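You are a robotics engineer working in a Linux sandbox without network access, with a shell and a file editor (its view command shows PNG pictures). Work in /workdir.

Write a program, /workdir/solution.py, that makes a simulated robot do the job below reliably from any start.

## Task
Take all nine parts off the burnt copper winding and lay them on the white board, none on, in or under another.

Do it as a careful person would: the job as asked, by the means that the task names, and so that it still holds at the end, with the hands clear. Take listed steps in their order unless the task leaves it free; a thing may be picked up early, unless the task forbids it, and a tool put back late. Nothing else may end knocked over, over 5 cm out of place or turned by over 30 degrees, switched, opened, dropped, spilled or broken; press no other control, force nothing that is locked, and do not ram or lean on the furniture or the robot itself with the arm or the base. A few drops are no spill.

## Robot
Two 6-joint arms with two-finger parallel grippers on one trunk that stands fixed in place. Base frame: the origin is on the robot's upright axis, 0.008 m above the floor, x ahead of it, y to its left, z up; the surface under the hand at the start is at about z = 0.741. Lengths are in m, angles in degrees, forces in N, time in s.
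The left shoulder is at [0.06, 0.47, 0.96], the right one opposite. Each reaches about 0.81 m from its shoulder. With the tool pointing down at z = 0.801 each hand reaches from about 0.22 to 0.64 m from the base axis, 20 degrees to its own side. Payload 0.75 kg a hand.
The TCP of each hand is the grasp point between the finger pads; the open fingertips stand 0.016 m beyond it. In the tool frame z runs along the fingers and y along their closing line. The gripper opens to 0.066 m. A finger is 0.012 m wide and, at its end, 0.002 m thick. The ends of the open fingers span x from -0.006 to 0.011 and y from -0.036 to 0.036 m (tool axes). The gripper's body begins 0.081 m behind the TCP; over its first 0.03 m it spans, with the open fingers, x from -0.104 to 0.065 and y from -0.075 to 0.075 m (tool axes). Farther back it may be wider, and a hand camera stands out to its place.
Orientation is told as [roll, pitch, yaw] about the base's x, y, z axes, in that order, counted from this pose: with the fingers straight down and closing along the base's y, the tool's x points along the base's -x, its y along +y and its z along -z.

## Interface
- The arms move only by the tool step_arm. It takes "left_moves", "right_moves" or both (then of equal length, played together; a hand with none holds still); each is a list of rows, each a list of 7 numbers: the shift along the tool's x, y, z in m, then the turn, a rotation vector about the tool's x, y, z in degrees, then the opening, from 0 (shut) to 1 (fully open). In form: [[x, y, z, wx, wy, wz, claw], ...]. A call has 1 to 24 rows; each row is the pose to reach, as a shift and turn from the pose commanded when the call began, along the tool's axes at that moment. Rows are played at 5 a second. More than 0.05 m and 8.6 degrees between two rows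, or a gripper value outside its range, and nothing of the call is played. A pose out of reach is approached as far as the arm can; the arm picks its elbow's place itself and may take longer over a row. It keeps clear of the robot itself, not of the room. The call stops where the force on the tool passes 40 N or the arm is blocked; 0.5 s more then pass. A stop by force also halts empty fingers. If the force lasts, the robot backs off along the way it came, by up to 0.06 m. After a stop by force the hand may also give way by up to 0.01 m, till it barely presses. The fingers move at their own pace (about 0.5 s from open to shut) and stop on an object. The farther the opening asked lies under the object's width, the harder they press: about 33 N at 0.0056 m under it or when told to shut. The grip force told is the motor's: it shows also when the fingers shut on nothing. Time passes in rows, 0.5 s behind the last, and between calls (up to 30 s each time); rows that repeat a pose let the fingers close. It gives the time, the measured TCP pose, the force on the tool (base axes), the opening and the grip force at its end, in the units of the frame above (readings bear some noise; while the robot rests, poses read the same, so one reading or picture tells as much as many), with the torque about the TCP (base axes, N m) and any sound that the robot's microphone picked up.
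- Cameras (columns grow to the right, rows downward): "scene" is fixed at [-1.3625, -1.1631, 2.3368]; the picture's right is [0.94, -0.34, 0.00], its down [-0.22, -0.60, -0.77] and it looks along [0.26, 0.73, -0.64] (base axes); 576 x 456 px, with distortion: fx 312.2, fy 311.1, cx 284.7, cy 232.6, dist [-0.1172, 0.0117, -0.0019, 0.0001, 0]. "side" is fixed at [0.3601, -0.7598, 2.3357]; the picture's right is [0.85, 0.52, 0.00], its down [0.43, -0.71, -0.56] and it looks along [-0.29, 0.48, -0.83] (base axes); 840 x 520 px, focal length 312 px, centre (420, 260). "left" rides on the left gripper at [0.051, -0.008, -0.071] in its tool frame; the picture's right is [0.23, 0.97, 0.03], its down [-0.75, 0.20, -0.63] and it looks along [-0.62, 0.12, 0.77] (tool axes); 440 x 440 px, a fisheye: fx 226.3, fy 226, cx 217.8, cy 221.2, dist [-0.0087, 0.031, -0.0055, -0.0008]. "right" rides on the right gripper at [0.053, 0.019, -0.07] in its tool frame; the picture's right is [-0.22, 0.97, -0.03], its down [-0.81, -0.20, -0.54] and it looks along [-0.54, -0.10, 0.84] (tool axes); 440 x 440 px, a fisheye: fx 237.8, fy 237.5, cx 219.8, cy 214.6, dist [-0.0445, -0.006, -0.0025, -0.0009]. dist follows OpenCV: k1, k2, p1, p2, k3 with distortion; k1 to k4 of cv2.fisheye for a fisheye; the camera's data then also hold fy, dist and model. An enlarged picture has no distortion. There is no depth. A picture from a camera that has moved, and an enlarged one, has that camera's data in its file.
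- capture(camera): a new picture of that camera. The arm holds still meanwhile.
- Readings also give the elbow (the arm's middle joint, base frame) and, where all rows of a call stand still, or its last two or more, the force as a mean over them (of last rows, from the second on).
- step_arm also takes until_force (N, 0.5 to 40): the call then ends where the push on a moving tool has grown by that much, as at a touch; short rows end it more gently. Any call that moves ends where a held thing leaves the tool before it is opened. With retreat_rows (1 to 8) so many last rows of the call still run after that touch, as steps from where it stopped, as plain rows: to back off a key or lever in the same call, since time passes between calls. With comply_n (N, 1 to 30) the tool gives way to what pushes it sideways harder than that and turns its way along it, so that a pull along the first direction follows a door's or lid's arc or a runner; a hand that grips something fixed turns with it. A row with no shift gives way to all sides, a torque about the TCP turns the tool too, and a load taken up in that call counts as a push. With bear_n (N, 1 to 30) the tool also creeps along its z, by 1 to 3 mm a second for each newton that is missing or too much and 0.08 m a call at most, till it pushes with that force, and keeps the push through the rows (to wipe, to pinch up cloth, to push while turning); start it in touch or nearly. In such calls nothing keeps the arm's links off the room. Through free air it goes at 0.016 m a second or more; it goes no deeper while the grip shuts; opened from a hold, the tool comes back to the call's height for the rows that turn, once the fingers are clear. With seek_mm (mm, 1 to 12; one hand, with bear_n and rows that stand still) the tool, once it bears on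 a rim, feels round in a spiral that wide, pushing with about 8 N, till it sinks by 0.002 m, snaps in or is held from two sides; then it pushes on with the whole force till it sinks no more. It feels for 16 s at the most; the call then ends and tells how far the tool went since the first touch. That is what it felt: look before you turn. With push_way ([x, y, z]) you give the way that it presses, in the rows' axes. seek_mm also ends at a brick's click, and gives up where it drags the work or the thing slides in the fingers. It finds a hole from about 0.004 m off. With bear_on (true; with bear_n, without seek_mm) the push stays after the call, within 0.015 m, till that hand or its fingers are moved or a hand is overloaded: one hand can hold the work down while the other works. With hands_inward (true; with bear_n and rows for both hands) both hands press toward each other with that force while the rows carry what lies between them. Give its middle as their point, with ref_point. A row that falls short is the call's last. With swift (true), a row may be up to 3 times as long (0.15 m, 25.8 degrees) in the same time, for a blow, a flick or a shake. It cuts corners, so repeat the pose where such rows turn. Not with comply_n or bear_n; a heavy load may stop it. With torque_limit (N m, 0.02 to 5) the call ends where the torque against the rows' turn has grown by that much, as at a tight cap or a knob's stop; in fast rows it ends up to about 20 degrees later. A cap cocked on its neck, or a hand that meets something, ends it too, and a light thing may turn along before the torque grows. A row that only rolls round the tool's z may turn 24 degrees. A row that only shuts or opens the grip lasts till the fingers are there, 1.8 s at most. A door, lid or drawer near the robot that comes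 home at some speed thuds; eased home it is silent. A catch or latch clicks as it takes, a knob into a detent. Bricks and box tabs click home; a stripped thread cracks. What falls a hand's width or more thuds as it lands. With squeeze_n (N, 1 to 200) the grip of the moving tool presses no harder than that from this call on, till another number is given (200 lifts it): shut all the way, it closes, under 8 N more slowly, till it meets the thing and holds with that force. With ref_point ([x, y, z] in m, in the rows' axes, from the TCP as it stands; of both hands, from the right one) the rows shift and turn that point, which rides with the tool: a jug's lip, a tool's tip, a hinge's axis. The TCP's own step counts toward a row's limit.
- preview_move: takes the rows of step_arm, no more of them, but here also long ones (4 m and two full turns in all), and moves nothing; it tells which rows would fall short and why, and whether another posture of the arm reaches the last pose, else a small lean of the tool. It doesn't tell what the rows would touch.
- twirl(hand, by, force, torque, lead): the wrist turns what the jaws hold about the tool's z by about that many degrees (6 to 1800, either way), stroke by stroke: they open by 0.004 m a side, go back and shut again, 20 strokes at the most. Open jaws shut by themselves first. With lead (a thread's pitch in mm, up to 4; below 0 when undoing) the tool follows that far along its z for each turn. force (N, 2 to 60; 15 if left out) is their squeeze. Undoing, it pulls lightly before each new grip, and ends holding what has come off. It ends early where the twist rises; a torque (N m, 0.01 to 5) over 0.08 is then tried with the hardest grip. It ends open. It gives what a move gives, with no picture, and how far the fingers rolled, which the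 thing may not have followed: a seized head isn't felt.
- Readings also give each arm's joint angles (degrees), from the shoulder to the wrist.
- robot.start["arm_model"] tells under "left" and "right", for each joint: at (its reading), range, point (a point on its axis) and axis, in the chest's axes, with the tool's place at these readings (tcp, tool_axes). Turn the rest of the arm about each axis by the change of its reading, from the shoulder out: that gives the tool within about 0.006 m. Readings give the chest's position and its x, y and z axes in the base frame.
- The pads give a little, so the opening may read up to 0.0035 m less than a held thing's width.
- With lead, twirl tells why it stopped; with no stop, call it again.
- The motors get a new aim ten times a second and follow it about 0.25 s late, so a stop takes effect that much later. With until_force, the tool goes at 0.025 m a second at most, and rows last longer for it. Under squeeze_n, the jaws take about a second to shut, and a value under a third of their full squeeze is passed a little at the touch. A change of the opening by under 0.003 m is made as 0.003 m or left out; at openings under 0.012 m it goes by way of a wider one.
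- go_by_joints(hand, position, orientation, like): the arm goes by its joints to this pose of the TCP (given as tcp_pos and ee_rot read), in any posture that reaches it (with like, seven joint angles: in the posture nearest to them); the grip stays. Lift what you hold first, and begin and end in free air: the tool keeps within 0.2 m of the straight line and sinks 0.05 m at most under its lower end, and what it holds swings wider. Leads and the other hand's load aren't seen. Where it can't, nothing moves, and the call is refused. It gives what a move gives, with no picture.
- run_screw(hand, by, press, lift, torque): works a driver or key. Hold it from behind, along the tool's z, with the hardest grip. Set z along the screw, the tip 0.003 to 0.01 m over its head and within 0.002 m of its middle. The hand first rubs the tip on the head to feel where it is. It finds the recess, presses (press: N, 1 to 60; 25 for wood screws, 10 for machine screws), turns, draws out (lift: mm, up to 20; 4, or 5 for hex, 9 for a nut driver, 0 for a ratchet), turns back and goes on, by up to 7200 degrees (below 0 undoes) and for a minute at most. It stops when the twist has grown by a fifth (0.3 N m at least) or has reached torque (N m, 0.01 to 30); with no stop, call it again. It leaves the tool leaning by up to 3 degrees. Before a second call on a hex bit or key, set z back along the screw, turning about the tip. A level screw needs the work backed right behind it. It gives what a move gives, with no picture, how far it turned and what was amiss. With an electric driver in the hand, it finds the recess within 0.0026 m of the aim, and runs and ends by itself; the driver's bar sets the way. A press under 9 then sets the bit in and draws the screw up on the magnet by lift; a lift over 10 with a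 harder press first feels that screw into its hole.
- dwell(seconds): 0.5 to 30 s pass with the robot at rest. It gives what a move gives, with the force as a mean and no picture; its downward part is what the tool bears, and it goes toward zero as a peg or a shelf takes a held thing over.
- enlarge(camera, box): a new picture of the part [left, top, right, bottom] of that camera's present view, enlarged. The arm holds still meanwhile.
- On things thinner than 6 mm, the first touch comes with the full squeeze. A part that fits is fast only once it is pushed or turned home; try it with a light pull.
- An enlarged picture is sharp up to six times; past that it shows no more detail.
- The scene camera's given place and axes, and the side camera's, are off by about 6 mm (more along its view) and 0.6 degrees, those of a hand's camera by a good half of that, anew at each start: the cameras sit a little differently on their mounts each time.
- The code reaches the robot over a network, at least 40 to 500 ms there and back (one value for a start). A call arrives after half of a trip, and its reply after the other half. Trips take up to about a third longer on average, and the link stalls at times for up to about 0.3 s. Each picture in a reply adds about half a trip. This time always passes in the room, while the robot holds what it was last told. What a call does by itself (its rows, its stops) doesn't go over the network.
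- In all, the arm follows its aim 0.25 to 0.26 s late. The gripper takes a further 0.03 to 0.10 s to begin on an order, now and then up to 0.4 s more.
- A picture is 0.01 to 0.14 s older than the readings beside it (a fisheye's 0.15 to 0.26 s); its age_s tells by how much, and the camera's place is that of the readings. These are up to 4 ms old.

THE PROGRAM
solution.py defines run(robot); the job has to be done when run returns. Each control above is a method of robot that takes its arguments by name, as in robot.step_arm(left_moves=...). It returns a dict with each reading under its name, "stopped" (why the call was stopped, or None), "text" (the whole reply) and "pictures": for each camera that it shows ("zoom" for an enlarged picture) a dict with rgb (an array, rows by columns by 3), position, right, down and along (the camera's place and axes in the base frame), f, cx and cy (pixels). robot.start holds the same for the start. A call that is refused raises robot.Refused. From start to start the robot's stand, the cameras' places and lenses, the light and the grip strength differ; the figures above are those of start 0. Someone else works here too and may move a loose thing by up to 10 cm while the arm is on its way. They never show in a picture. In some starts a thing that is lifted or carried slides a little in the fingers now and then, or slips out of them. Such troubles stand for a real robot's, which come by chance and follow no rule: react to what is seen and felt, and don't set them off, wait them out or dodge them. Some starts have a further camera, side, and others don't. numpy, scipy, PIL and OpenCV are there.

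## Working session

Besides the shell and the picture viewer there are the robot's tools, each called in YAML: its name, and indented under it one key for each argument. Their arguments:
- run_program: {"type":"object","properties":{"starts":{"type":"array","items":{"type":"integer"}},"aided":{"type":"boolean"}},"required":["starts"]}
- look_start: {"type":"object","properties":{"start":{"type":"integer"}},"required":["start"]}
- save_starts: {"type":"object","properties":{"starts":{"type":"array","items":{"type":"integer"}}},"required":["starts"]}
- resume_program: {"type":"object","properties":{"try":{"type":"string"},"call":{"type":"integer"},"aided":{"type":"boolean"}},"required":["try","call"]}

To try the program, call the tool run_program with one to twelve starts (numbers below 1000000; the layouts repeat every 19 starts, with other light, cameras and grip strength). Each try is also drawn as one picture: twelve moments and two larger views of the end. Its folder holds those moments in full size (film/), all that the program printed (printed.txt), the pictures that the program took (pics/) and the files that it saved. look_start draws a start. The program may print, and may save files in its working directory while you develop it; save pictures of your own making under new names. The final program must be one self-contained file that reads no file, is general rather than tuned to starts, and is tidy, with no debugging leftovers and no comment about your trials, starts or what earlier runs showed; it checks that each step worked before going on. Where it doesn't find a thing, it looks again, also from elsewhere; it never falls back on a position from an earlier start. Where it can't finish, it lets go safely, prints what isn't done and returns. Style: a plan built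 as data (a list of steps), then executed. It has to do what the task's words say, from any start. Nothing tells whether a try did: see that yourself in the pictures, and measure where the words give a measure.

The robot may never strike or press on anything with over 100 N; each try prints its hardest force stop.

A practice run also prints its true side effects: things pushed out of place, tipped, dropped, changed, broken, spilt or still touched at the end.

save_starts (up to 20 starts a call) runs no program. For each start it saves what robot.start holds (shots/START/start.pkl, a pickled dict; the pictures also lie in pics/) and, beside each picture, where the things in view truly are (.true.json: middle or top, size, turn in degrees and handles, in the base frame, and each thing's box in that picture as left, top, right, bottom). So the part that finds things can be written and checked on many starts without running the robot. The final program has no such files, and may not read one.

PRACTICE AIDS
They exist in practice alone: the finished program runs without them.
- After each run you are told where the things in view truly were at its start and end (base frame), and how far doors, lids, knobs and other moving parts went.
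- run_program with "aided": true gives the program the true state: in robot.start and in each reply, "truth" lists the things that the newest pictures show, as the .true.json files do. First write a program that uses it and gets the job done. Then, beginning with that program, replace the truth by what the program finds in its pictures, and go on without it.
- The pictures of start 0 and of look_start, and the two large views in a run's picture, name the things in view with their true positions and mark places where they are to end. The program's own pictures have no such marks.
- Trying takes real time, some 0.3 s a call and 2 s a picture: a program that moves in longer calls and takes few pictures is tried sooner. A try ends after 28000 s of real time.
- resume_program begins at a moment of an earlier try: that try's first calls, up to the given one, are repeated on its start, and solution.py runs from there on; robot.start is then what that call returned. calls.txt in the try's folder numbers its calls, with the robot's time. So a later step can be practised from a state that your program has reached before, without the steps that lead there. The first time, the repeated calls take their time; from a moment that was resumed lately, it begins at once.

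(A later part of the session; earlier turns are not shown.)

```bash
cd /workdir; cat > /tmp/a.py <<'E'
import json,pickle,numpy as np
for s in range(20):
    t=json.load(open(f'shots/{s}/pics/000_scene.true.json'))['things']
    d=pickle.load(open(f'shots/{s}/start.pkl','rb'))
    print('---',s, d['left_tcp_pos'],d['left_ee_rot'],d['right_tcp_pos'],d['right_ee_rot'], d['chest position'])
    for x in t:
        if 'plug' in x['name'] and 'red' not in x['name']: continue
        print('   ',x['name'],x.get('centre',x.get('top')),x['size'],x['yaw'],x.get('tilt'),x.get('foot_top_z'))
E
python3 /tmp/a.py | head -330; python3 -c "
import cv2,scipy,numpy,PIL;print(cv2.__version__,scipy.__version__,numpy.__version__)"; python3 -c "import torch" ; python3 -c "import mujoco"; python3 -c "import matplotlib"; python3 -c "import sklearn"; which gcc g++ cc
```

```text
--- 0 [0.3287, 0.259, 1.07] [0.4, 0.5, 0.0] [0.2881, -0.0307, 1.0539] [-0.8, 0.5, 0.2] [0.0001, 0.0001, 0.96]
    white board [0.48, -0.184, 0.741] [0.38, 0.42] -90.0 None None
    lower burnt coil [0.499, 0.234, 0.836] [0.04, 0.078, 0.1] 60.0 0 [0.786, 0.886]
    lower burnt coil [0.42, 0.234, 0.836] [0.04, 0.078, 0.1] 120.0 0 [0.786, 0.886]
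    lower burnt coil [0.38, 0.165, 0.836] [0.04, 0.078, 0.1] -180.0 0 [0.786, 0.886]
    lower burnt coil [0.42, 0.097, 0.836] [0.04, 0.078, 0.1] -120.0 0 [0.786, 0.886]
    lower burnt coil [0.499, 0.097, 0.836] [0.04, 0.078, 0.1] -60.0 0 [0.786, 0.886]
    upper burnt coil [0.459, 0.234, 0.85] [0.019, 0.07, 0.128] 90.0 0 [0.786, 0.914]
    upper burnt coil [0.4, 0.2, 0.85] [0.019, 0.07, 0.128] 150.0 0 [0.786, 0.914]
    upper burnt coil [0.4, 0.131, 0.85] [0.019, 0.07, 0.128] -150.0 0 [0.786, 0.914]
    upper burnt coil [0.46, 0.097, 0.85] [0.019, 0.07, 0.128] -90.0 0 [0.786, 0.914]
    red plug [0.372, 0.412, 0.738] [0.012, 0.012, 0.056] 180.0 90 [0.732, 0.744]
--- 1 [0.373, 0.1902, 1.0088] [0.4, 0.4, 0.0] [0.3312, -0.1258, 1.0415] [-0.8, 0.6, 0.0] [0.0001, 0.0, 0.96]
    white board [0.465, -0.253, 0.746] [0.38, 0.42] -92.0 None None
    lower burnt coil [0.5, 0.162, 0.837] [0.039, 0.076, 0.097] 58.0 0 [0.789, 0.886]
    lower burnt coil [0.423, 0.166, 0.837] [0.039, 0.076, 0.097] 118.0 0 [0.789, 0.886]
    lower burnt coil [0.383, 0.101, 0.837] [0.039, 0.076, 0.097] 178.0 0 [0.789, 0.886]
    lower burnt coil [0.418, 0.033, 0.837] [0.039, 0.076, 0.097] -122.0 0 [0.789, 0.886]
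    upper burnt coil [0.462, 0.164, 0.85] [0.019, 0.068, 0.124] 88.0 0 [0.789, 0.912]
    upper burnt coil [0.403, 0.133, 0.85] [0.019, 0.068, 0.124] 148.0 0 [0.789, 0.912]
    upper burnt coil [0.4, 0.067, 0.85] [0.019, 0.068, 0.124] -152.0 0 [0.789, 0.912]
    upper burnt coil [0.456, 0.032, 0.85] [0.019, 0.068, 0.124] -92.0 0 [0.789, 0.912]
    red plug [0.383, 0.348, 0.743] [0.012, 0.012, 0.056] 177.0 90 [0.737, 0.749]
--- 2 [0.291, 0.2036, 1.1246] [0.5, 0.3, 0.1] [0.352, -0.0348, 1.0048] [-0.8, 0.5, 0.1] [0.0001, -0.0, 0.9599]
    white board [0.439, -0.179, 0.75] [0.38, 0.42] -84.0 None None
    lower burnt coil [0.414, 0.234, 0.837] [0.037, 0.072, 0.092] 66.0 0 [0.791, 0.883]
    lower burnt coil [0.342, 0.226, 0.837] [0.037, 0.072, 0.092] 126.0 0 [0.791, 0.883]
    lower burnt coil [0.312, 0.16, 0.837] [0.037, 0.072, 0.092] -174.0 0 [0.791, 0.883]
    lower burnt coil [0.354, 0.101, 0.837] [0.037, 0.072, 0.092] -114.0 0 [0.791, 0.883]
    lower burnt coil [0.427, 0.108, 0.837] [0.037, 0.072, 0.092] -54.0 0 [0.791, 0.883]
    upper burnt coil [0.378, 0.23, 0.849] [0.018, 0.064, 0.118] 96.0 0 [0.791, 0.908]
    upper burnt coil [0.327, 0.193, 0.849] [0.018, 0.064, 0.118] 156.0 0 [0.791, 0.908]
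    upper burnt coil [0.333, 0.13, 0.849] [0.018, 0.064, 0.118] -144.0 0 [0.791, 0.908]
    upper burnt coil [0.391, 0.104, 0.849] [0.018, 0.064, 0.118] -84.0 0 [0.791, 0.908]
    red plug [0.274, 0.404, 0.747] [0.012, 0.012, 0.056] -175.0 90 [0.741, 0.753]
--- 3 [0.4176, 0.4097, 1.0787] [0.2, 0.7, 0.0] [0.2904, -0.012, 1.0542] [-0.8, 0.4, 0.0] [0.0001, -0.0001, 0.96]
    white board [0.385, -0.113, 0.754] [0.38, 0.42] -92.0 None None
    lower burnt coil [0.421, 0.302, 0.847] [0.04, 0.076, 0.098] 58.0 0 [0.798, 0.896]
    lower burnt coil [0.343, 0.306, 0.847] [0.04, 0.076, 0.098] 118.0 0 [0.798, 0.896]
    lower burnt coil [0.302, 0.24, 0.847] [0.04, 0.076, 0.098] 178.0 0 [0.798, 0.896]
    lower burnt coil [0.338, 0.172, 0.847] [0.04, 0.076, 0.098] -122.0 0 [0.798, 0.896]
    lower burnt coil [0.415, 0.169, 0.847] [0.04, 0.076, 0.098] -62.0 0 [0.798, 0.896]
    upper burnt coil [0.382, 0.304, 0.86] [0.019, 0.068, 0.125] 88.0 0 [0.798, 0.922]
    upper burnt coil [0.323, 0.273, 0.86] [0.019, 0.068, 0.125] 148.0 0 [0.798, 0.922]
    upper burnt coil [0.32, 0.206, 0.86] [0.019, 0.068, 0.125] -152.0 0 [0.798, 0.922]
    upper burnt coil [0.377, 0.17, 0.86] [0.019, 0.068, 0.125] -92.0 0 [0.798, 0.922]
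    red plug [0.303, 0.488, 0.751] [0.012, 0.012, 0.056] 177.0 90 [0.745, 0.757]
--- 4 [0.3515, 0.2278, 1.0635] [0.4, 0.4, 0.0] [0.2751, -0.0918, 1.0932] [-0.8, 0.4, 0.0] [0.0001, -0.0001, 0.96]
    white board [0.463, -0.214, 0.757] [0.38, 0.42] -84.0 None None
    lower burnt coil [0.438, 0.203, 0.85] [0.04, 0.077, 0.099] 66.0 0 [0.801, 0.899]
    lower burnt coil [0.36, 0.195, 0.85] [0.04, 0.077, 0.099] 126.0 0 [0.801, 0.899]
    lower burnt coil [0.329, 0.124, 0.85] [0.04, 0.077, 0.099] -174.0 0 [0.801, 0.899]
    lower burnt coil [0.374, 0.061, 0.85] [0.04, 0.077, 0.099] -114.0 0 [0.801, 0.899]
    lower burnt coil [0.452, 0.069, 0.85] [0.04, 0.077, 0.099] -54.0 0 [0.801, 0.899]
    upper burnt coil [0.399, 0.199, 0.864] [0.019, 0.069, 0.126] 96.0 0 [0.801, 0.927]
    upper burnt coil [0.345, 0.16, 0.864] [0.019, 0.069, 0.126] 156.0 0 [0.801, 0.927]
    upper burnt coil [0.352, 0.093, 0.864] [0.019, 0.069, 0.126] -144.0 0 [0.801, 0.927]
    upper burnt coil [0.413, 0.065, 0.864] [0.019, 0.069, 0.126] -84.0 0 [0.801, 0.927]
    red plug [0.295, 0.369, 0.754] [0.012, 0.012, 0.056] -174.0 90 [0.748, 0.76]
--- 5 [0.2983, 0.3308, 1.0528] [0.2, 0.4, 0.0] [0.2889, -0.0244, 1.0375] [-0.8, 0.4, 0.1] [0.0001, 0.0001, 0.9602]
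    white board [0.357, -0.139, 0.747] [0.38, 0.42] -93.0 None None
    lower burnt coil [0.394, 0.268, 0.827] [0.035, 0.067, 0.086] 57.0 0 [0.784, 0.87]
    lower burnt coil [0.326, 0.272, 0.827] [0.035, 0.067, 0.086] 117.0 0 [0.784, 0.87]
    lower burnt coil [0.289, 0.215, 0.827] [0.035, 0.067, 0.086] 177.0 0 [0.784, 0.87]
    lower burnt coil [0.319, 0.154, 0.827] [0.035, 0.067, 0.086] -123.0 0 [0.784, 0.87]
    lower burnt coil [0.387, 0.151, 0.827] [0.035, 0.067, 0.086] -63.0 0 [0.784, 0.87]
    upper burnt coil [0.36, 0.27, 0.839] [0.017, 0.06, 0.11] 87.0 0 [0.784, 0.894]
    upper burnt coil [0.308, 0.244, 0.839] [0.017, 0.06, 0.11] 147.0 0 [0.784, 0.894]
    upper burnt coil [0.304, 0.185, 0.839] [0.017, 0.06, 0.11] -153.0 0 [0.784, 0.894]
    upper burnt coil [0.353, 0.152, 0.839] [0.017, 0.06, 0.11] -93.0 0 [0.784, 0.894]
    red plug [0.285, 0.463, 0.744] [0.012, 0.012, 0.056] 176.0 90 [0.738, 0.75]
--- 6 [0.379, 0.2543, 1.0651] [0.4, 0.5, 0.0] [0.2734, -0.0971, 1.0793] [-0.6, 0.3, 0.0] [0.0001, 0.0001, 0.9601]
    white board [0.52, -0.239, 0.745] [0.38, 0.42] -87.0 None None
    lower burnt coil [0.519, 0.18, 0.84] [0.041, 0.079, 0.101] 63.0 0 [0.79, 0.891]
    lower burnt coil [0.44, 0.176, 0.84] [0.041, 0.079, 0.101] 123.0 0 [0.79, 0.891]
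    lower burnt coil [0.404, 0.105, 0.84] [0.041, 0.079, 0.101] -177.0 0 [0.79, 0.891]
    lower burnt coil [0.447, 0.039, 0.84] [0.041, 0.079, 0.101] -117.0 0 [0.79, 0.891]
    lower burnt coil [0.526, 0.043, 0.84] [0.041, 0.079, 0.101] -57.0 0 [0.79, 0.891]
    upper burnt coil [0.479, 0.178, 0.854] [0.019, 0.07, 0.128] 93.0 0 [0.79, 0.918]
    upper burnt coil [0.422, 0.14, 0.854] [0.019, 0.07, 0.128] 153.0 0 [0.79, 0.918]
    upper burnt coil [0.425, 0.072, 0.854] [0.019, 0.07, 0.128] -147.0 0 [0.79, 0.918]
    upper burnt coil [0.486, 0.04, 0.854] [0.019, 0.07, 0.128] -87.0 0 [0.79, 0.918]
    red plug [0.385, 0.351, 0.742] [0.012, 0.012, 0.056] -178.0 90 [0.736, 0.748]
--- 7 [0.3153, 0.1613, 1.0771] [0.5, 0.4, -0.1] [0.3424, -0.0915, 1.0126] [-0.6, 0.3, 0.1] [0.0, 0.0, 0.9601]
    white board [0.446, -0.218, 0.757] [0.38, 0.42] -93.0 None None
    lower burnt coil [0.487, 0.193, 0.843] [0.037, 0.072, 0.092] 57.0 0 [0.798, 0.889]
    lower burnt coil [0.415, 0.198, 0.843] [0.037, 0.072, 0.092] 117.0 0 [0.798, 0.889]
    lower burnt coil [0.375, 0.137, 0.843] [0.037, 0.072, 0.092] 177.0 0 [0.798, 0.889]
    lower burnt coil [0.407, 0.073, 0.843] [0.037, 0.072, 0.092] -123.0 0 [0.798, 0.889]
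    lower burnt coil [0.479, 0.068, 0.843] [0.037, 0.072, 0.092] -63.0 0 [0.798, 0.889]
    upper burnt coil [0.451, 0.195, 0.856] [0.018, 0.064, 0.117] 87.0 0 [0.798, 0.914]
    upper burnt coil [0.395, 0.168, 0.856] [0.018, 0.064, 0.117] 147.0 0 [0.798, 0.914]
    upper burnt coil [0.391, 0.105, 0.856] [0.018, 0.064, 0.117] -153.0 0 [0.798, 0.914]
    upper burnt coil [0.443, 0.071, 0.856] [0.018, 0.064, 0.117] -93.0 0 [0.798, 0.914]
    red plug [0.376, 0.385, 0.754] [0.012, 0.012, 0.056] 176.0 90 [0.748, 0.76]
--- 8 [0.3747, 0.4122, 1.0886] [0.2, 0.5, 0.0] [0.3959, -0.4691, 1.0364] [0.1, 0.4, -0.1] [-0.0001, 0.0001, 0.96]
    white board [0.419, -0.069, 0.741] [0.38, 0.42] -86.0 None None
    lower burnt coil [0.406, 0.344, 0.827] [0.037, 0.072, 0.092] 64.0 0 [0.781, 0.873]
    lower burnt coil [0.333, 0.339, 0.827] [0.037, 0.072, 0.092] 124.0 0 [0.781, 0.873]
    lower burnt coil [0.301, 0.274, 0.827] [0.037, 0.072, 0.092] -176.0 0 [0.781, 0.873]
    lower burnt coil [0.342, 0.214, 0.827] [0.037, 0.072, 0.092] -116.0 0 [0.781, 0.873]
    lower burnt coil [0.414, 0.219, 0.827] [0.037, 0.072, 0.092] -56.0 0 [0.781, 0.873]
    upper burnt coil [0.369, 0.342, 0.84] [0.018, 0.064, 0.118] 94.0 0 [0.781, 0.899]
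    upper burnt coil [0.317, 0.307, 0.84] [0.018, 0.064, 0.118] 154.0 0 [0.781, 0.899]
    upper burnt coil [0.322, 0.244, 0.84] [0.018, 0.064, 0.118] -146.0 0 [0.781, 0.899]
    upper burnt coil [0.378, 0.216, 0.84] [0.018, 0.064, 0.118] -86.0 0 [0.781, 0.899]
    wing nut [0.309, -0.608, 0.893] [0.039, 0.017, 0.02] -86.0 0 [0.883, 0.903]
    pump inlet cover [0.314, -0.678, 0.897] [0.163, 0.118, 0.048] -86.0 0 [0.873, 0.921]
    leaflet [0.604, -0.687, 0.864] [0.42, 0.193, 0.265] -86.0 0 [0.732, 0.997]
    red plug [0.27, 0.519, 0.738] [0.012, 0.012, 0.056] -176.0 90 [0.732, 0.744]
--- 9 [0.3555, 0.3447, 1.0401] [0.2, 0.5, 0.0] [0.3545, 0.0008, 1.0002] [-0.1, 0.1, 0.2] [0.0, 0.0, 0.9599]
    white board [0.436, -0.095, 0.742] [0.38, 0.42] -89.0 None None
    lower burnt coil [0.441, 0.318, 0.828] [0.037, 0.072, 0.092] 61.0 0 [0.782, 0.874]
    lower burnt coil [0.369, 0.316, 0.828] [0.037, 0.072, 0.092] 121.0 0 [0.782, 0.874]
    lower burnt coil [0.334, 0.252, 0.828] [0.037, 0.072, 0.092] -179.0 0 [0.782, 0.874]
    lower burnt coil [0.372, 0.19, 0.828] [0.037, 0.072, 0.092] -119.0 0 [0.782, 0.874]
    lower burnt coil [0.445, 0.192, 0.828] [0.037, 0.072, 0.092] -59.0 0 [0.782, 0.874]
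    upper burnt coil [0.405, 0.317, 0.841] [0.018, 0.064, 0.117] 91.0 0 [0.782, 0.899]
    upper burnt coil [0.352, 0.284, 0.841] [0.018, 0.064, 0.117] 151.0 0 [0.782, 0.899]
    upper burnt coil [0.353, 0.221, 0.841] [0.018, 0.064, 0.117] -149.0 0 [0.782, 0.899]
    upper burnt coil [0.408, 0.191, 0.841] [0.018, 0.064, 0.117] -89.0 0 [0.782, 0.899]
    red plug [0.315, 0.499, 0.739] [0.012, 0.012, 0.056] -179.0 90 [0.733, 0.745]
--- 10 [0.3775, 0.4056, 1.0653] [0.2, 0.6, -0.1] [0.2885, -0.0313, 1.0421] [-0.8, 0.4, 0.0] [0.0001, -0.0001, 0.96]
    white board [0.405, -0.159, 0.749] [0.38, 0.42] -91.0 None None
    lower burnt coil [0.428, 0.25, 0.831] [0.035, 0.068, 0.087] 59.0 0 [0.787, 0.874]
    lower burnt coil [0.359, 0.252, 0.831] [0.035, 0.068, 0.087] 119.0 0 [0.787, 0.874]
    lower burnt coil [0.324, 0.193, 0.831] [0.035, 0.068, 0.087] 179.0 0 [0.787, 0.874]
    lower burnt coil [0.357, 0.133, 0.831] [0.035, 0.068, 0.087] -121.0 0 [0.787, 0.874]
    lower burnt coil [0.425, 0.131, 0.831] [0.035, 0.068, 0.087] -61.0 0 [0.787, 0.874]
    upper burnt coil [0.394, 0.251, 0.843] [0.017, 0.061, 0.111] 89.0 0 [0.787, 0.898]
    upper burnt coil [0.341, 0.222, 0.843] [0.017, 0.061, 0.111] 149.0 0 [0.787, 0.898]
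    upper burnt coil [0.34, 0.163, 0.843] [0.017, 0.061, 0.111] -151.0 0 [0.787, 0.898]
    upper burnt coil [0.391, 0.132, 0.843] [0.017, 0.061, 0.111] -91.0 0 [0.787, 0.898]
    red plug [0.312, 0.44, 0.746] [0.012, 0.012, 0.056] 178.0 90 [0.74, 0.752]
--- 11 [0.302, 0.1855, 1.0833] [0.6, 0.4, -0.1] [0.2901, -0.0203, 1.0466] [-0.8, 0.3, -0.1] [-0.0002, 0.0, 0.9599]
    white board [0.434, -0.184, 0.758] [0.38, 0.42] -92.0 None None
    lower burnt coil [0.463, 0.23, 0.848] [0.038, 0.074, 0.095] 58.0 0 [0.8, 0.895]
    lower burnt coil [0.388, 0.232, 0.848] [0.038, 0.074, 0.095] 118.0 0 [0.8, 0.895]
    lower burnt coil [0.349, 0.169, 0.848] [0.038, 0.074, 0.095] 178.0 0 [0.8, 0.895]
    lower burnt coil [0.384, 0.103, 0.848] [0.038, 0.074, 0.095] -122.0 0 [0.8, 0.895]
    lower burnt coil [0.459, 0.1, 0.848] [0.038, 0.074, 0.095] -62.0 0 [0.8, 0.895]
    upper burnt coil [0.426, 0.231, 0.861] [0.018, 0.066, 0.121] 88.0 0 [0.8, 0.921]
    upper burnt coil [0.368, 0.201, 0.861] [0.018, 0.066, 0.121] 148.0 0 [0.8, 0.921]
    upper burnt coil [0.367, 0.136, 0.861] [0.018, 0.066, 0.121] -152.0 0 [0.8, 0.921]
    upper burnt coil [0.422, 0.101, 0.861] [0.018, 0.066, 0.121] -92.0 0 [0.8, 0.921]
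    red plug [0.345, 0.416, 0.755] [0.012, 0.012, 0.056] 178.0 90 [0.749, 0.761]
--- 12 [0.3453, 0.6976, 1.062] [-1.4, 1.7, 0.1] [0.2969, -0.1932, 1.1298] [-0.7, 0.5, 0.0] [-0.0001, 0.0, 0.96]
    white board [0.418, -0.319, 0.758] [0.38, 0.42] -96.0 None None
    lower burnt coil [0.48, 0.092, 0.847] [0.038, 0.074, 0.095] 54.0 0 [0.8, 0.895]
    lower burnt coil [0.405, 0.1, 0.847] [0.038, 0.074, 0.095] 114.0 0 [0.8, 0.895]
    lower burnt coil [0.361, 0.039, 0.847] [0.038, 0.074, 0.095] 174.0 0 [0.8, 0.895]
    lower burnt coil [0.391, -0.029, 0.847] [0.038, 0.074, 0.095] -126.0 0 [0.8, 0.895]
    upper burnt coil [0.442, 0.096, 0.86] [0.018, 0.066, 0.121] 84.0 0 [0.8, 0.921]
    upper burnt coil [0.383, 0.07, 0.86] [0.018, 0.066, 0.121] 144.0 0 [0.8, 0.921]
    upper burnt coil [0.376, 0.005, 0.86] [0.018, 0.066, 0.121] -156.0 0 [0.8, 0.921]
    upper burnt coil [0.428, -0.033, 0.86] [0.018, 0.066, 0.121] -96.0 0 [0.8, 0.921]
--- 13 [0.3488, 0.2324, 1.0878] [0.6, 0.5, -0.1] [0.2706, -0.1051, 1.0834] [-0.7, 0.4, 0.0] [0.0, 0.0, 0.9601]
    white board [0.413, -0.244, 0.746] [0.38, 0.42] -92.0 None None
    lower burnt coil [0.446, 0.172, 0.839] [0.04, 0.076, 0.098] 58.0 0 [0.79, 0.888]
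    lower burnt coil [0.369, 0.175, 0.839] [0.04, 0.076, 0.098] 118.0 0 [0.79, 0.888]
    lower burnt coil [0.328, 0.109, 0.839] [0.04, 0.076, 0.098] 178.0 0 [0.79, 0.888]
    lower burnt coil [0.364, 0.041, 0.839] [0.04, 0.076, 0.098] -122.0 0 [0.79, 0.888]
    lower burnt coil [0.441, 0.038, 0.839] [0.04, 0.076, 0.098] -62.0 0 [0.79, 0.888]
    upper burnt coil [0.407, 0.173, 0.852] [0.019, 0.068, 0.125] 88.0 0 [0.79, 0.915]
    upper burnt coil [0.348, 0.142, 0.852] [0.019, 0.068, 0.125] 148.0 0 [0.79, 0.915]
    upper burnt coil [0.346, 0.075, 0.852] [0.019, 0.068, 0.125] -152.0 0 [0.79, 0.915]
    upper burnt coil [0.403, 0.04, 0.852] [0.019, 0.068, 0.125] -92.0 0 [0.79, 0.915]
    red plug [0.327, 0.356, 0.743] [0.012, 0.012, 0.056] 178.0 90 [0.737, 0.749]
--- 14 [0.3317, 0.2552, 1.0972] [0.4, 0.5, -0.1] [0.3495, -0.0577, 1.0208] [-0.7, 0.6, 0.1] [0.0, -0.0001, 0.96]
    white board [0.456, -0.213, 0.756] [0.38, 0.42] -89.0 None None
    lower burnt coil [0.469, 0.206, 0.851] [0.041, 0.078, 0.1] 61.0 0 [0.801, 0.902]
    lower burnt coil [0.39, 0.205, 0.851] [0.041, 0.078, 0.1] 121.0 0 [0.801, 0.902]
    lower burnt coil [0.352, 0.136, 0.851] [0.041, 0.078, 0.1] -179.0 0 [0.801, 0.902]
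    lower burnt coil [0.392, 0.068, 0.851] [0.041, 0.078, 0.1] -119.0 0 [0.801, 0.902]
    lower burnt coil [0.471, 0.069, 0.851] [0.041, 0.078, 0.1] -59.0 0 [0.801, 0.902]
    upper burnt coil [0.43, 0.206, 0.865] [0.019, 0.07, 0.128] 91.0 0 [0.801, 0.929]
    upper burnt coil [0.371, 0.17, 0.865] [0.019, 0.07, 0.128] 151.0 0 [0.801, 0.929]
    upper burnt coil [0.372, 0.102, 0.865] [0.019, 0.07, 0.128] -149.0 0 [0.801, 0.929]
    upper burnt coil [0.432, 0.069, 0.865] [0.019, 0.07, 0.128] -89.0 0 [0.801, 0.929]
    red plug [0.341, 0.383, 0.753] [0.012, 0.012, 0.056] -179.0 90 [0.747, 0.759]
--- 15 [0.3048, 0.1811, 1.068] [0.5, 0.4, 0.0] [0.3465, -0.0715, 1.0043] [-0.8, 0.5, 0.1] [0.0001, 0.0001, 0.96]
    white board [0.424, -0.19, 0.748] [0.38, 0.42] -94.0 None None
    lower burnt coil [0.472, 0.222, 0.836] [0.038, 0.073, 0.093] 56.0 0 [0.789, 0.882]
    lower burnt coil [0.399, 0.227, 0.836] [0.038, 0.073, 0.093] 116.0 0 [0.789, 0.882]
    lower burnt coil [0.358, 0.167, 0.836] [0.038, 0.073, 0.093] 176.0 0 [0.789, 0.882]
    lower burnt coil [0.389, 0.1, 0.836] [0.038, 0.073, 0.093] -124.0 0 [0.789, 0.882]
    lower burnt coil [0.463, 0.095, 0.836] [0.038, 0.073, 0.093] -64.0 0 [0.789, 0.882]
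    upper burnt coil [0.436, 0.224, 0.849] [0.018, 0.065, 0.119] 86.0 0 [0.789, 0.908]
    upper burnt coil [0.378, 0.197, 0.849] [0.018, 0.065, 0.119] 146.0 0 [0.789, 0.908]
    upper burnt coil [0.374, 0.134, 0.849] [0.018, 0.065, 0.119] -154.0 0 [0.789, 0.908]
    upper burnt coil [0.426, 0.098, 0.849] [0.018, 0.065, 0.119] -94.0 0 [0.789, 0.908]
    red plug [0.364, 0.414, 0.745] [0.012, 0.012, 0.056] 175.0 90 [0.739, 0.751]
--- 16 [0.295, 0.1962, 1.1087] [0.6, 0.6, -0.1] [0.3309, -0.125, 1.0494] [-0.7, 0.5, 0.1] [0.0, 0.0, 0.9601]
    white board [0.428, -0.235, 0.753] [0.38, 0.42] -92.0 None None
    lower burnt coil [0.463, 0.179, 0.843] [0.039, 0.075, 0.096] 58.0 0 [0.795, 0.891]
    lower burnt coil [0.387, 0.182, 0.843] [0.039, 0.075, 0.096] 118.0 0 [0.795, 0.891]
    lower burnt coil [0.347, 0.119, 0.843] [0.039, 0.075, 0.096] 178.0 0 [0.795, 0.891]
    lower burnt coil [0.382, 0.052, 0.843] [0.039, 0.075, 0.096] -122.0 0 [0.795, 0.891]
    lower burnt coil [0.457, 0.049, 0.843] [0.039, 0.075, 0.096] -62.0 0 [0.795, 0.891]
    upper burnt coil [0.425, 0.181, 0.856] [0.018, 0.067, 0.122] 88.0 0 [0.795, 0.917]
    upper burnt coil [0.367, 0.151, 0.856] [0.018, 0.067, 0.122] 148.0 0 [0.795, 0.917]
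    upper burnt coil [0.365, 0.085, 0.856] [0.018, 0.067, 0.122] -152.0 0 [0.795, 0.917]
    upper burnt coil [0.42, 0.05, 0.856] [0.018, 0.067, 0.122] -92.0 0 [0.795, 0.917]
    red plug [0.347, 0.366, 0.75] [0.012, 0.012, 0.056] 177.0 90 [0.744, 0.756]
--- 17 [0.3115, 0.1706, 1.107] [0.4, 0.3, -0.1] [0.337, -0.1091, 1.0245] [-0.8, 0.5, 0.0] [0.0, -0.0003, 0.96]
    white board [0.465, -0.225, 0.75] [0.38, 0.42] -90.0 None None
    lower burnt coil [0.482, 0.185, 0.832] [0.035, 0.068, 0.087] 60.0 0 [0.788, 0.876]
    lower burnt coil [0.413, 0.185, 0.832] [0.035, 0.068, 0.087] 120.0 0 [0.788, 0.876]
    lower burnt coil [0.379, 0.126, 0.832] [0.035, 0.068, 0.087] 180.0 0 [0.788, 0.876]
    lower burnt coil [0.413, 0.066, 0.832] [0.035, 0.068, 0.087] -120.0 0 [0.788, 0.876]
    lower burnt coil [0.482, 0.065, 0.832] [0.035, 0.068, 0.087] -60.0 0 [0.788, 0.876]
    upper burnt coil [0.448, 0.185, 0.844] [0.017, 0.061, 0.111] 90.0 0 [0.788, 0.9]
    upper burnt coil [0.396, 0.155, 0.844] [0.017, 0.061, 0.111] 150.0 0 [0.788, 0.9]
    upper burnt coil [0.396, 0.096, 0.844] [0.017, 0.061, 0.111] -150.0 0 [0.788, 0.9]
    upper burnt coil [0.447, 0.065, 0.844] [0.017, 0.061, 0.111] -90.0 0 [0.788, 0.9]
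    red plug [0.363, 0.373, 0.747] [0.012, 0.012, 0.056] 179.0 90 [0.741, 0.753]
--- 18 [0.3335, 0.2535, 1.1115] [0.2, 0.4, 0.0] [0.3492, -0.0587, 1.011] [-0.7, 0.5, 0.0] [0.0001, -0.0, 0.9599]
    white board [0.419, -0.193, 0.757] [0.38, 0.42] -95.0 None None
    lower burnt coil [0.469, 0.216, 0.843] [0.037, 0.071, 0.092] 55.0 0 [0.797, 0.889]
    lower burnt coil [0.397, 0.222, 0.843] [0.037, 0.071, 0.092] 115.0 0 [0.797, 0.889]
    lower burnt coil [0.356, 0.163, 0.843] [0.037, 0.071, 0.092] 175.0 0 [0.797, 0.889]
    lower burnt coil [0.387, 0.098, 0.843] [0.037, 0.071, 0.092] -125.0 0 [0.797, 0.889]
    lower burnt coil [0.459, 0.092, 0.843] [0.037, 0.071, 0.092] -65.0 0 [0.797, 0.889]
    upper burnt coil [0.433, 0.22, 0.855] [0.018, 0.064, 0.117] 85.0 0 [0.797, 0.914]
    upper burnt coil [0.376, 0.193, 0.855] [0.018, 0.064, 0.117] 145.0 0 [0.797, 0.914]
    upper burnt coil [0.371, 0.13, 0.855] [0.018, 0.064, 0.117] -155.0 0 [0.797, 0.914]
    upper burnt coil [0.423, 0.095, 0.855] [0.018, 0.064, 0.117] -95.0 0 [0.797, 0.914]
    red plug [0.362, 0.41, 0.754] [0.012, 0.012, 0.056] 175.0 90 [0.748, 0.76]
--- 19 [0.3631, 0.3011, 1.0737] [0.3, 0.6, 0.0] [0.3482, -0.0611, 1.0054] [-0.8, 0.6, 0.1] [-0.0, -0.0, 0.9602]
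    white board [0.48, -0.184, 0.741] [0.38, 0.42] -90.0 None None
    lower burnt coil [0.499, 0.234, 0.836] [0.04, 0.078, 0.1] 60.0 0 [0.786, 0.886]
    lower burnt coil [0.42, 0.234, 0.836] [0.04, 0.078, 0.1] 120.0 0 [0.786, 0.886]
    lower burnt coil [0.38, 0.165, 0.836] [0.04, 0.078, 0.1] -180.0 0 [0.786, 0.886]
    lower burnt coil [0.42, 0.097, 0.836] [0.04, 0.078, 0.1] -120.0 0 [0.786, 0.886]
    lower burnt coil [0.499, 0.097, 0.836] [0.04, 0.078, 0.1] -60.0 0 [0.786, 0.886]
    upper burnt coil [0.459, 0.234, 0.85] [0.019, 0.07, 0.128] 90.0 0 [0.786, 0.914]
    upper burnt coil [0.4, 0.2, 0.85] [0.019, 0.07, 0.128] 150.0 0 [0.786, 0.914]
    upper burnt coil [0.4, 0.131, 0.85] [0.019, 0.07, 0.128] -150.0 0 [0.786, 0.914]
    upper burnt coil [0.46, 0.097, 0.85] [0.019, 0.07, 0.128] -90.0 0 [0.786, 0.914]
    red plug [0.372, 0.412, 0.738] [0.012, 0.012, 0.056] 180.0 90 [0.732, 0.744]
4.12.0 1.16.1 2.3.5Traceback (most recent call last):
  File "<string>", line 1, in <module>
    import torch
ModuleNotFoundError: No module named 'torch'
Traceback (most recent call last):
  File "<string>", line 1, in <module>
    import matplotlib
ModuleNotFoundError: No module named 'matplotlib'
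Traceback (most recent call last):
  File "<string>", line 1, in <module>
    import sklearn
ModuleNotFoundError: No module named 'sklearn'
which: no gcc in (/usr/local/sbin:/usr/local/bin:/usr/sbin:/usr/bin:/sbin:/bin)
which: no g++ in (/usr/local/sbin:/usr/local/bin:/usr/sbin:/usr/bin:/sbin:/bin)
which: no cc in (/usr/local/sbin:/usr/local/bin:/usr/sbin:/usr/bin:/sbin:/bin)
```

```bash
cd /workdir; mkdir -p tmp; cat > /tmp/b.py <<'E'
import cv2,numpy as np
ims=[]
for s in range(6):
    ims.append(np.vstack([cv2.imread(f'shots/{s}/pics/000_{c}.png') for c in ('left','right')]))
cv2.imwrite('tmp/m1.png',np.hstack(ims[:4]))
im=cv2.imread('shots/0/pics/000_left.png')[60:260,40:240]
cv2.imwrite('tmp/z.png',cv2.resize(im,None,fx=4,fy=4,interpolation=cv2.INTER_CUBIC))
E
python3 /tmp/b.py
```

```text
(no output)
```

View /workdir/tmp/m1.png

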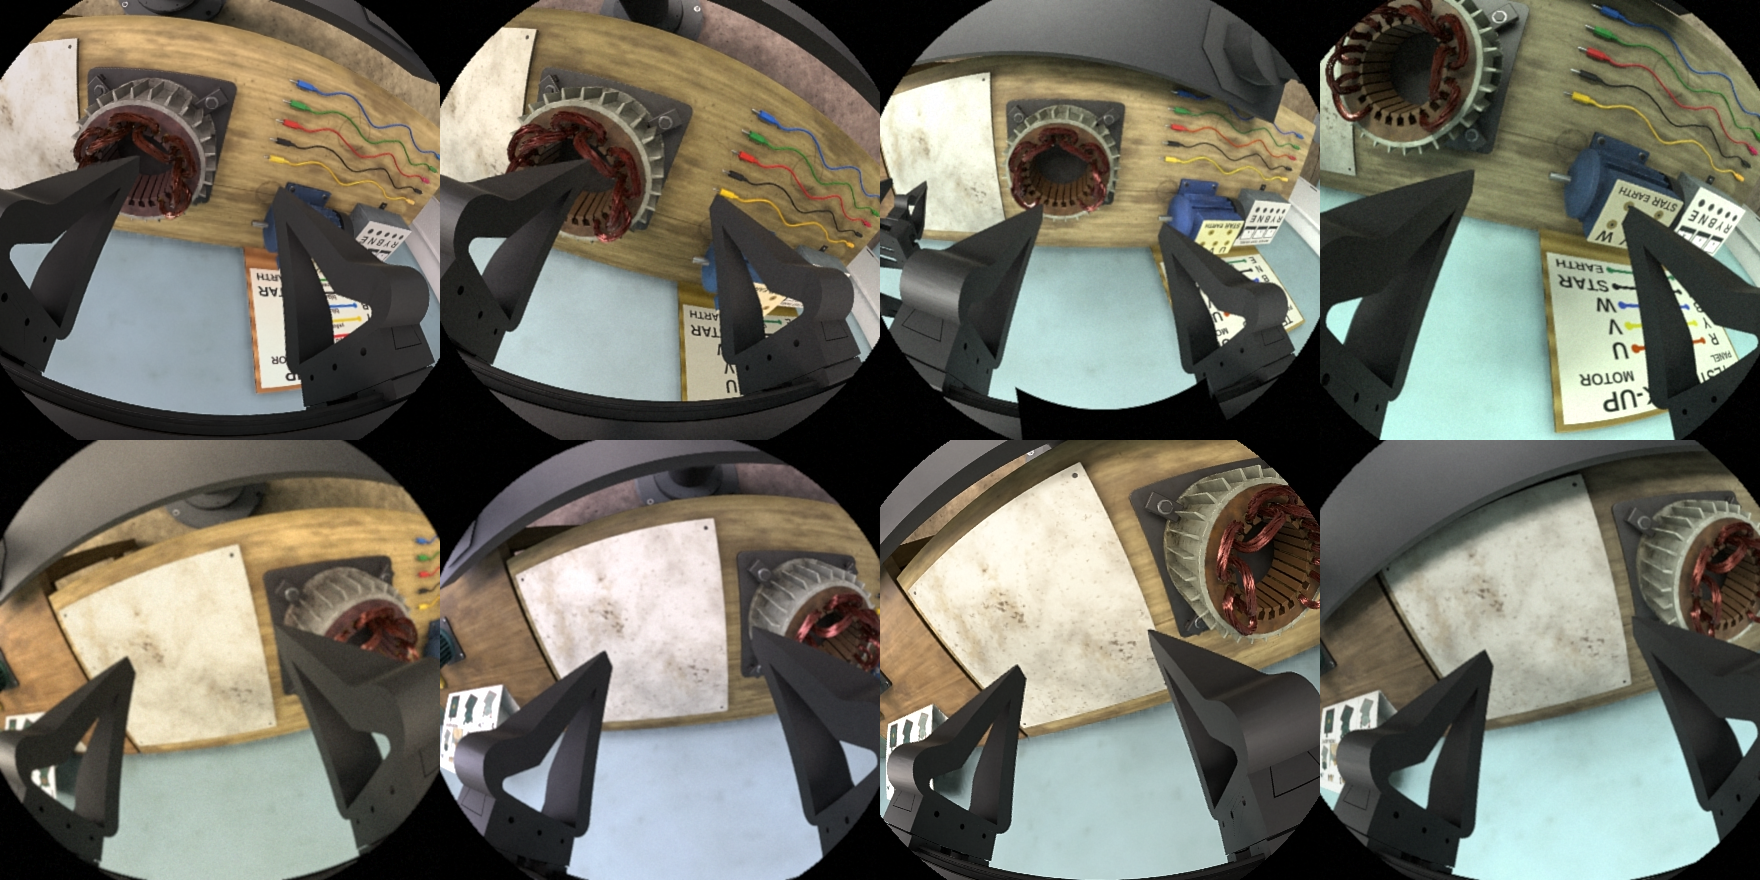

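View /workdir/tmp/z.png

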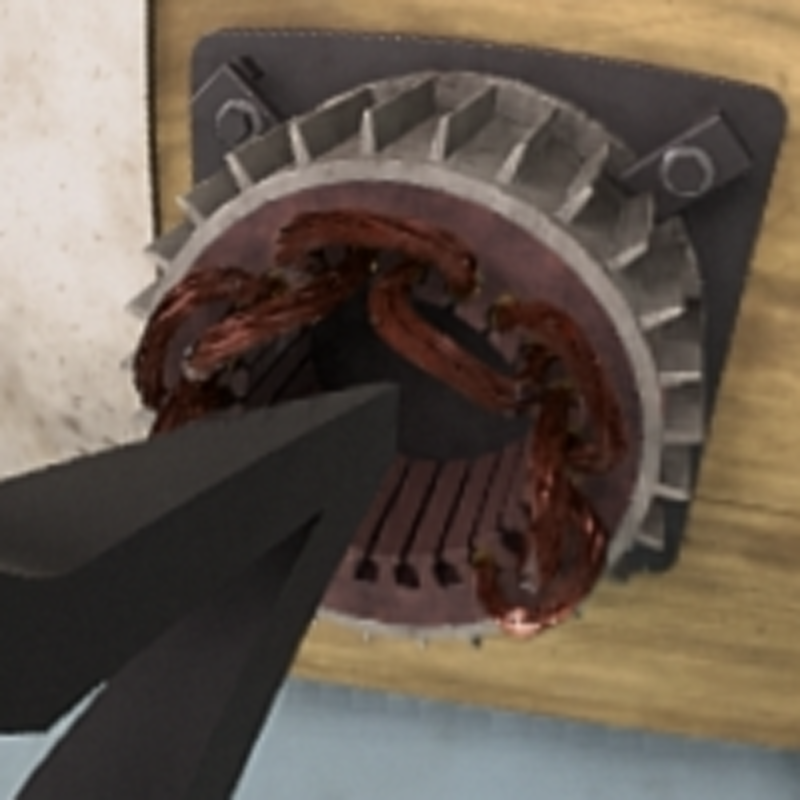

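```bash
cd /workdir; cat > solution.py <<'E'
import numpy as np, pickle
from scipy.spatial.transform import Rotation as Rot
R0=np.diag([-1.,1,-1])
def pose(r,h):
    return np.array(r[h+'_tcp_pos']), Rot.from_euler('xyz',r[h+'_ee_rot'],degrees=True).as_matrix()@R0
LOG=[]
def run(robot):
    st=robot.start
    LOG.append(('start',st))
    tr=st['truth']
    things=tr['things'] if isinstance(tr,dict) else tr
    up=[t for t in things if t['name'].startswith('upper')]
    c=(np.array(up[0]['centre'])+np.array(up[3]['centre']))/2
    print(c)
    cmd={h:pose(st,h) for h in ('left','right')}
    def go(h,p,R,g=1,**k):
        p0,Ra=cmd[h]
        d=Ra.T@(p-p0); w=Rot.from_matrix(Ra.T@R).as_rotvec(degrees=True)
        n=int(max(1,np.ceil(np.linalg.norm(d)/0.03),np.ceil(np.linalg.norm(w)/8)))
        rows=[[*(d*i/n),*(w*i/n),g] for i in range(1,n+1)]
        r=robot.step_arm(**{h+'_moves':[[float(x) for x in q] for q in rows]},**k)
        cmd[h]=(p,R)
        LOG.append(('go',r,cmd[h]))
        print('CMD',p,Rot.from_matrix(R@R0).as_euler('xyz',degrees=True)); print(r['text']); print(list(r.keys()), list(r['pictures'].keys()))
        return r
    def E(r,p,y): return Rot.from_euler('xyz',[r,p,y],degrees=True).as_matrix()@R0
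    def shot(h,box=None):
        r=robot.capture(camera=h); LOG.append(('cap',r)); print(r['text'], list(r.keys()))
        if box:
            r=robot.enlarge(camera=h,box=box); LOG.append(('enl',r)); print(r['text'],{k:v for k,v in r['pictures']['zoom'].items() if k!='rgb'},r['pictures']['zoom']['rgb'].shape)
    r=robot.preview_move(left_moves=[[0,0,0.01,0,0,0,1],[-0.5,0,0.01,0,0,0,1]]); print(r)
    go('right',np.array([0.3,-0.25,1.05]),E(0,0,0))
    shot('right')
    go('left',np.array([c[0]+0.03,c[1],1.0]),E(0,10,0))
    shot('left',[50,0,330,280])
    go('left',np.array([c[0]-0.1,c[1],0.97]),E(0,0,0))
    shot('left',[50,80,330,360])
    go('left',np.array([c[0]-0.13,c[1]+0.13,0.93]),E(0,-35,-45))
    shot('left',[50,20,330,300])
    r=robot.enlarge(camera='scene',box=[410,200,520,310]); LOG.append(('enl',r)); print(r['text'])
    r=robot.dwell(seconds=0.5); print(r['text'])
    pickle.dump(LOG,open('log.pkl','wb'))
E
```

```text
(no output)
```

run_program:
  starts: [0]
  aided: true

```text
start 0: the program ran to its end; ended at 13 s after 14 calls; force stops 0; side effects: none; picture: runs/002_start0/film.png
truly, at the start (base frame, m): white board top [0.48, -0.184, 0.741], turned -90.0 degrees; lower burnt coil middle [0.499, 0.234, 0.836], turned 60.0 degrees; lower burnt coil middle [0.42, 0.234, 0.836], turned 120.0 degrees; lower burnt coil middle [0.38, 0.165, 0.836], turned -180.0 degrees; lower burnt coil middle [0.42, 0.097, 0.836], turned -120.0 degrees; lower burnt coil middle [0.499, 0.097, 0.836], turned -60.0 degrees; upper burnt coil middle [0.459, 0.234, 0.85], turned 90.0 degrees; upper burnt coil middle [0.4, 0.2, 0.85], turned 150.0 degrees; upper burnt coil middle [0.4, 0.131, 0.85], turned -150.0 degrees; upper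 burnt coil middle [0.46, 0.097, 0.85], turned -90.0 degrees; green plug middle [0.332, 0.412, 0.738], turned 180.0 degrees; red plug middle [0.372, 0.412, 0.738], turned 180.0 degrees; blue plug middle [0.292, 0.412, 0.738], turned 180.0 degrees; black plug middle [0.412, 0.412, 0.738], turned 180.0 degrees; yellow plug middle [0.452, 0.413, 0.738], turned 180.0 degrees
truly, at the end (base frame, m): white board top [0.48, -0.184, 0.741], turned -90.0 degrees; lower burnt coil middle [0.499, 0.234, 0.836], turned 60.0 degrees; lower burnt coil middle [0.42, 0.234, 0.836], turned 120.0 degrees; lower burnt coil middle [0.38, 0.165, 0.836], turned -180.0 degrees; lower burnt coil middle [0.42, 0.097, 0.836], turned -120.0 degrees; lower burnt coil middle [0.499, 0.097, 0.836], turned -60.0 degrees; upper burnt coil middle [0.459, 0.234, 0.85], turned 90.0 degrees; upper burnt coil middle [0.4, 0.2, 0.85], turned 150.0 degrees; upper burnt coil middle [0.4, 0.131, 0.85], turned -150.0 degrees; upper burnt coil middle [0.46, 0.097, 0.85], turned -90.0 degrees; green plug middle [0.332, 0.412, 0.738], turned 180.0 degrees; blue plug middle [0.292, 0.412, 0.738], turned 180.0 degrees; red plug middle [0.372, 0.412, 0.738], turned 180.0 degrees; black plug middle [0.412, 0.412, 0.738], turned 180.0 degrees; yellow plug middle [0.452, 0.413, 0.738], turned 180.0 degrees
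856, 0.6206]), 'along': array([ 0.6069,  0.1306, -0.784 ]), 'f': 243.3, 'cx': 275.0, 'cy': 222.4, 'age_s': 0.172} (440, 440, 3)
CMD [0.3295 0.2955 0.93  ] [  0. -35. -45.]
t: 10.4
left_tcp_pos: [0.329, 0.2935, 0.9283]
left_ee_rot: [-0.2, -34.3, -45.3]
left_ft_force: [9.1, -4.8, -0.1]
left_torque: [0.1, 0.29, -0.13]
left_gripper_width: 0.0659
left_finger_force: 0.0
left_joint angles: [26.7, -17.5, 0.0, 142.2, 26.0, 24.8, -39.5]
left_elbow: [0.0299, 0.485, 1.2641]
right_tcp_pos: [0.3016, -0.2484, 1.0466]
right_ee_rot: [0.2, 0.3, 0.1]
right_ft_force: [7.7, 7.4, 3.3]
right_torque: [-0.02, -0.1, -0.03]
right_gripper_width: 0.0659
right_finger_force: 0.1
right_joint angles: [42.3, -5.8, 0.0, 99.3, 0.4, 86.7, 42.1]
right_elbow: [0.081, -0.4511, 1.264]
left joints allow a turn about the tool's z of: [130.0, -210.0]
chest position: [0.0001, 0.0001, 0.96]
chest axes: [[1.0, 0.0, 0.0], [0.0, 1.0, 0.0], [0.0, 0.0, 1.0]]
['stopped', 'text', 't', 'left_tcp_pos', 'left_ee_rot', 'left_ft_force', 'left_torque', 'left_gripper_width', 'left_finger_force', 'left_joint angles', 'left_elbow', 'right_tcp_pos', 'right_ee_rot', 'right_ft_force', 'right_torque', 'right_gripper_width', 'right_finger_force', 'right_joint angles', 'right_elbow', "left joints allow a turn about the tool's z of", 'chest position', 'chest axes', 'truth', 'pictures'] []
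taken ['stopped', 'text', 'taken', 'truth', 'pictures']
0.67 times; it has an f, cx and cy of its own {'position': array([0.2633, 0.3493, 0.957 ]), 'right': array([ 0.5702,  0.8048, -0.1648]), 'down': array([ 0.328 , -0.0391,  0.9439]), 'along': array([ 0.7531, -0.5923, -0.2863]), 'f': 151.3, 'cx': 324.4, 'cy': 324.4, 'age_s': 0.155} (440, 440, 3)
3.79 times; it has an f, cx and cy of its own
t: 12.5
left_tcp_pos: [0.3289, 0.2941, 0.9281]
left_ee_rot: [-0.5, -34.5, -44.9]
left_ft_force: [8.4, -5.5, 0.1]
left_mean force: [9.4, -5.75, 0.36]
left_torque: [0.14, 0.37, -0.18]
left_gripper_width: 0.0659
left_finger_force: 0.2
left_joint angles: [26.5, -17.6, 0.0, 142.4, 26.6, 24.7, -39.9]
left_elbow: [0.0299, 0.485, 1.2641]
right_tcp_pos: [0.3016, -0.2484, 1.0466]
right_ee_rot: [0.2, 0.3, 0.1]
right_ft_force: [7.8, 7.5, 3.3]
right_mean force: [7.56, 7.68, 2.78]
right_torque: [-0.04, -0.12, -0.02]
right_gripper_width: 0.0659
right_finger_force: 0.0
right_joint angles: [42.3, -5.8, 0.0, 99.3, 0.4, 86.7, 42.1]
right_elbow: [0.081, -0.4511, 1.264]
chest position: [0.0001, 0.0001, 0.96]
chest axes: [[1.0, 0.0, 0.0], [0.0, 1.0, 0.0], [0.0, 0.0, 1.0]]
```

```bash
cd /workdir; ls -R runs/002_start0; cat runs/002_start0/calls.txt; grep -v -E "^(right_|chest|left_(elbow|torque|gripper|finger)|\['stopped)" runs/002_start0/printed.txt | cut -c1-700 | head -40
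```

```text
runs/002_start0:
calls.txt
film
film.png
log.pkl
pics
printed.txt
solution.py

runs/002_start0/film:
00_0s.png
01_0s.png
02_5s.png
03_5s.png
04_5s.png
05_5s.png
06_10s.png
07_10s.png
08_10s.png
09_10s.png
10_13s.png
11_13s.png

runs/002_start0/pics:
000_left.json
000_left.png
000_right.json
000_right.png
000_scene.json
000_scene.png
000_side.json
000_side.png
003_right.json
003_right.png
006_left.json
006_left.png
007_zoom.json
007_zoom.png
009_left.json
009_left.png
010_zoom.json
010_zoom.png
013_left.json
013_left.png
014_zoom.json
014_zoom.png
015_zoom.json
015_zoom.png
1 0.1 s preview_move
2 2.5 s step_arm
3 2.7 s capture
4 5.0 s step_arm
5 5.3 s capture
6 5.6 s enlarge
7 7.5 s step_arm
8 7.7 s capture
9 8.0 s enlarge
10 10.4 s step_arm
11 10.6 s capture
12 10.9 s enlarge
13 11.2 s enlarge
14 12.5 s dwell
[0.4595 0.1655 0.85  ]
{'stopped': None, 'text': 'left hand would fall short: row 2 (row 2: the arm is stretched; short by 0.291 m and 0.0 degrees; no clear posture reaches the last pose from here)', 'left hand would fall short': 'row 2 (row 2: the arm is stretched; short by 0.291 m and 0.0 degrees; no clear posture reaches the last pose from here)', 'truth': [{'name': 'white board', 'top': [0.48, -0.184, 0.741], 'size': [0.38, 0.42], 'yaw': -90.0}, {'name': 'lower burnt coil', 'centre': [0.499, 0.234, 0.836], 'size': [0.04, 0.078, 0.1], 'yaw': 60.0, 'tilt': 0, 'foot_top_z': [0.786, 0.886]}, {'name': 'lower burnt coil', 'centre': [0.42, 0.234, 0.836], 'size': [0.04, 0.078, 0.1], 'yaw': 120.0, 'tilt': 0, 'foot_top_
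CMD [ 0.3  -0.25  1.05] [0. 0. 0.]
t: 2.5
left_tcp_pos: [0.3285, 0.2586, 1.07]
left_ee_rot: [0.3, 0.6, 0.0]
left_ft_force: [0.2, -1.6, 1.3]
left_joint angles: [38.1, -2.9, 0.0, 91.5, 0.1, 92.1, 38.1]
right joints allow a turn about the tool's z of: [130.0, -210.0]
taken ['stopped', 'text', 'taken', 'truth', 'pictures']
CMD [0.4895 0.1655 1.    ] [ 0. 10.  0.]
t: 5.0
left_tcp_pos: [0.4897, 0.1655, 1.0033]
left_ee_rot: [0.0, 9.8, -0.3]
left_ft_force: [-14.4, 9.4, -4.4]
left_joint angles: [33.3, 52.0, 0.0, 18.0, 6.1, 118.1, 35.4]
left joints allow a turn about the tool's z of: [210.0, -140.0]
taken ['stopped', 'text', 'taken', 'truth', 'pictures']
0.65 times; it has an f, cx and cy of its own {'position': array([0.4497, 0.1572, 1.0844]), 'right': array([-0.2264,  0.974 , -0.0024]), 'down': array([0.8428, 0.1972, 0.5008]), 'along': array([ 0.4883,  0.1114, -0.8656]), 'f': 147.7, 'cx': 316.5, 'cy': 316.5, 'age_s': 0.171} (440, 440, 3)
CMD [0.3595 0.1655 0.97  ] [0. 0. 0.]
t: 7.5
left_tcp_pos: [0.3634, 0.1658, 0.9599]
left_ee_rot: [1.0, 1.2, -0.1]
left_ft_force: [12.0, -10.7, 1.6]
left_joint angles: [45.0, 16.7, 0.0, 86.8, 0.2, 78.0, 44.8]
left joints allow a turn about the tool's z of: [220.0, -130.0]
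taken ['stopped', 'text', 'taken', 'truth', 'pictures']
1.08 times; it has an f, cx and cy of its own {'position': array([0.3099, 0.157 , 1.0323]), 'right': array([-0.2266,  0.9739, -0.0132]), 'down': array([0.7618, 0.1856, 0.6206]), 'along': array([ 0.6069,  0.1306, -0.784 ]), 'f': 243.3, 'cx': 275.0, 'cy': 222.4, 'age_s': 0.172} (440, 440, 3)
CMD [0.3295 0.2955 0.93  ] [  0. -35. -45.]
t: 10.4
left_tcp_pos: [0.329, 0.2935, 0.9283]
left_ee_rot: [-0.2, -34.3, -45.3]
left_ft_force: [9.1, -4.8, -0.1]
left_joint angles: [26.7, -17.5, 0.0, 142.2, 26.0, 24.8, -39.5]
left joints allow a turn about the tool's z of: [130.0, -210.0]
taken ['stopped', 'text', 'taken', 'truth', 'pictures']
0.67 times; it has an f, cx and cy of its own {'position': array([0.2633, 0.3493, 0.957 ]), 'right': array([ 0.5702,  0.8048, -0.1648]), 'down': array([ 0.328 , -0.0391,  0.9439]), 'along': array([ 0.7531, -0.5923, -0.2863]), 'f': 151.3, 'cx': 324.4, 'cy': 324.4, 'age_s': 0.155} (440, 440, 3)
3.79 times; it has an f, cx and cy of its own
t: 12.5
left_tcp_pos: [0.3289, 0.2941, 0.9281]
```

```bash
cd /workdir; cat > mont.py <<'E'
import cv2,sys,numpy as np
def mont(fs,out,cols=3,sc=1.0):
    ims=[cv2.imread(f) if isinstance(f,str) else f for f in fs]
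    H=max(i.shape[0] for i in ims);W=max(i.shape[1] for i in ims)
    rows=(len(ims)+cols-1)//cols
    M=np.zeros((H*rows,W*cols,3),np.uint8)
    for k,i in enumerate(ims): M[k//cols*H:k//cols*H+i.shape[0],k%cols*W:k%cols*W+i.shape[1]]=i
    if sc!=1: M=cv2.resize(M,None,fx=sc,fy=sc,interpolation=cv2.INTER_CUBIC if sc>1 else cv2.INTER_AREA)
    cv2.imwrite(out,M)
if __name__=='__main__': mont(sys.argv[4:],sys.argv[1],int(sys.argv[2]),float(sys.argv[3]))
E
cd runs/002_start0/pics; python3 /workdir/mont.py /workdir/tmp/m.png 3 1.2 006_left.png 009_left.png 013_left.png 007_zoom.png 010_zoom.png 015_zoom.png
```

```text
(no output)
```

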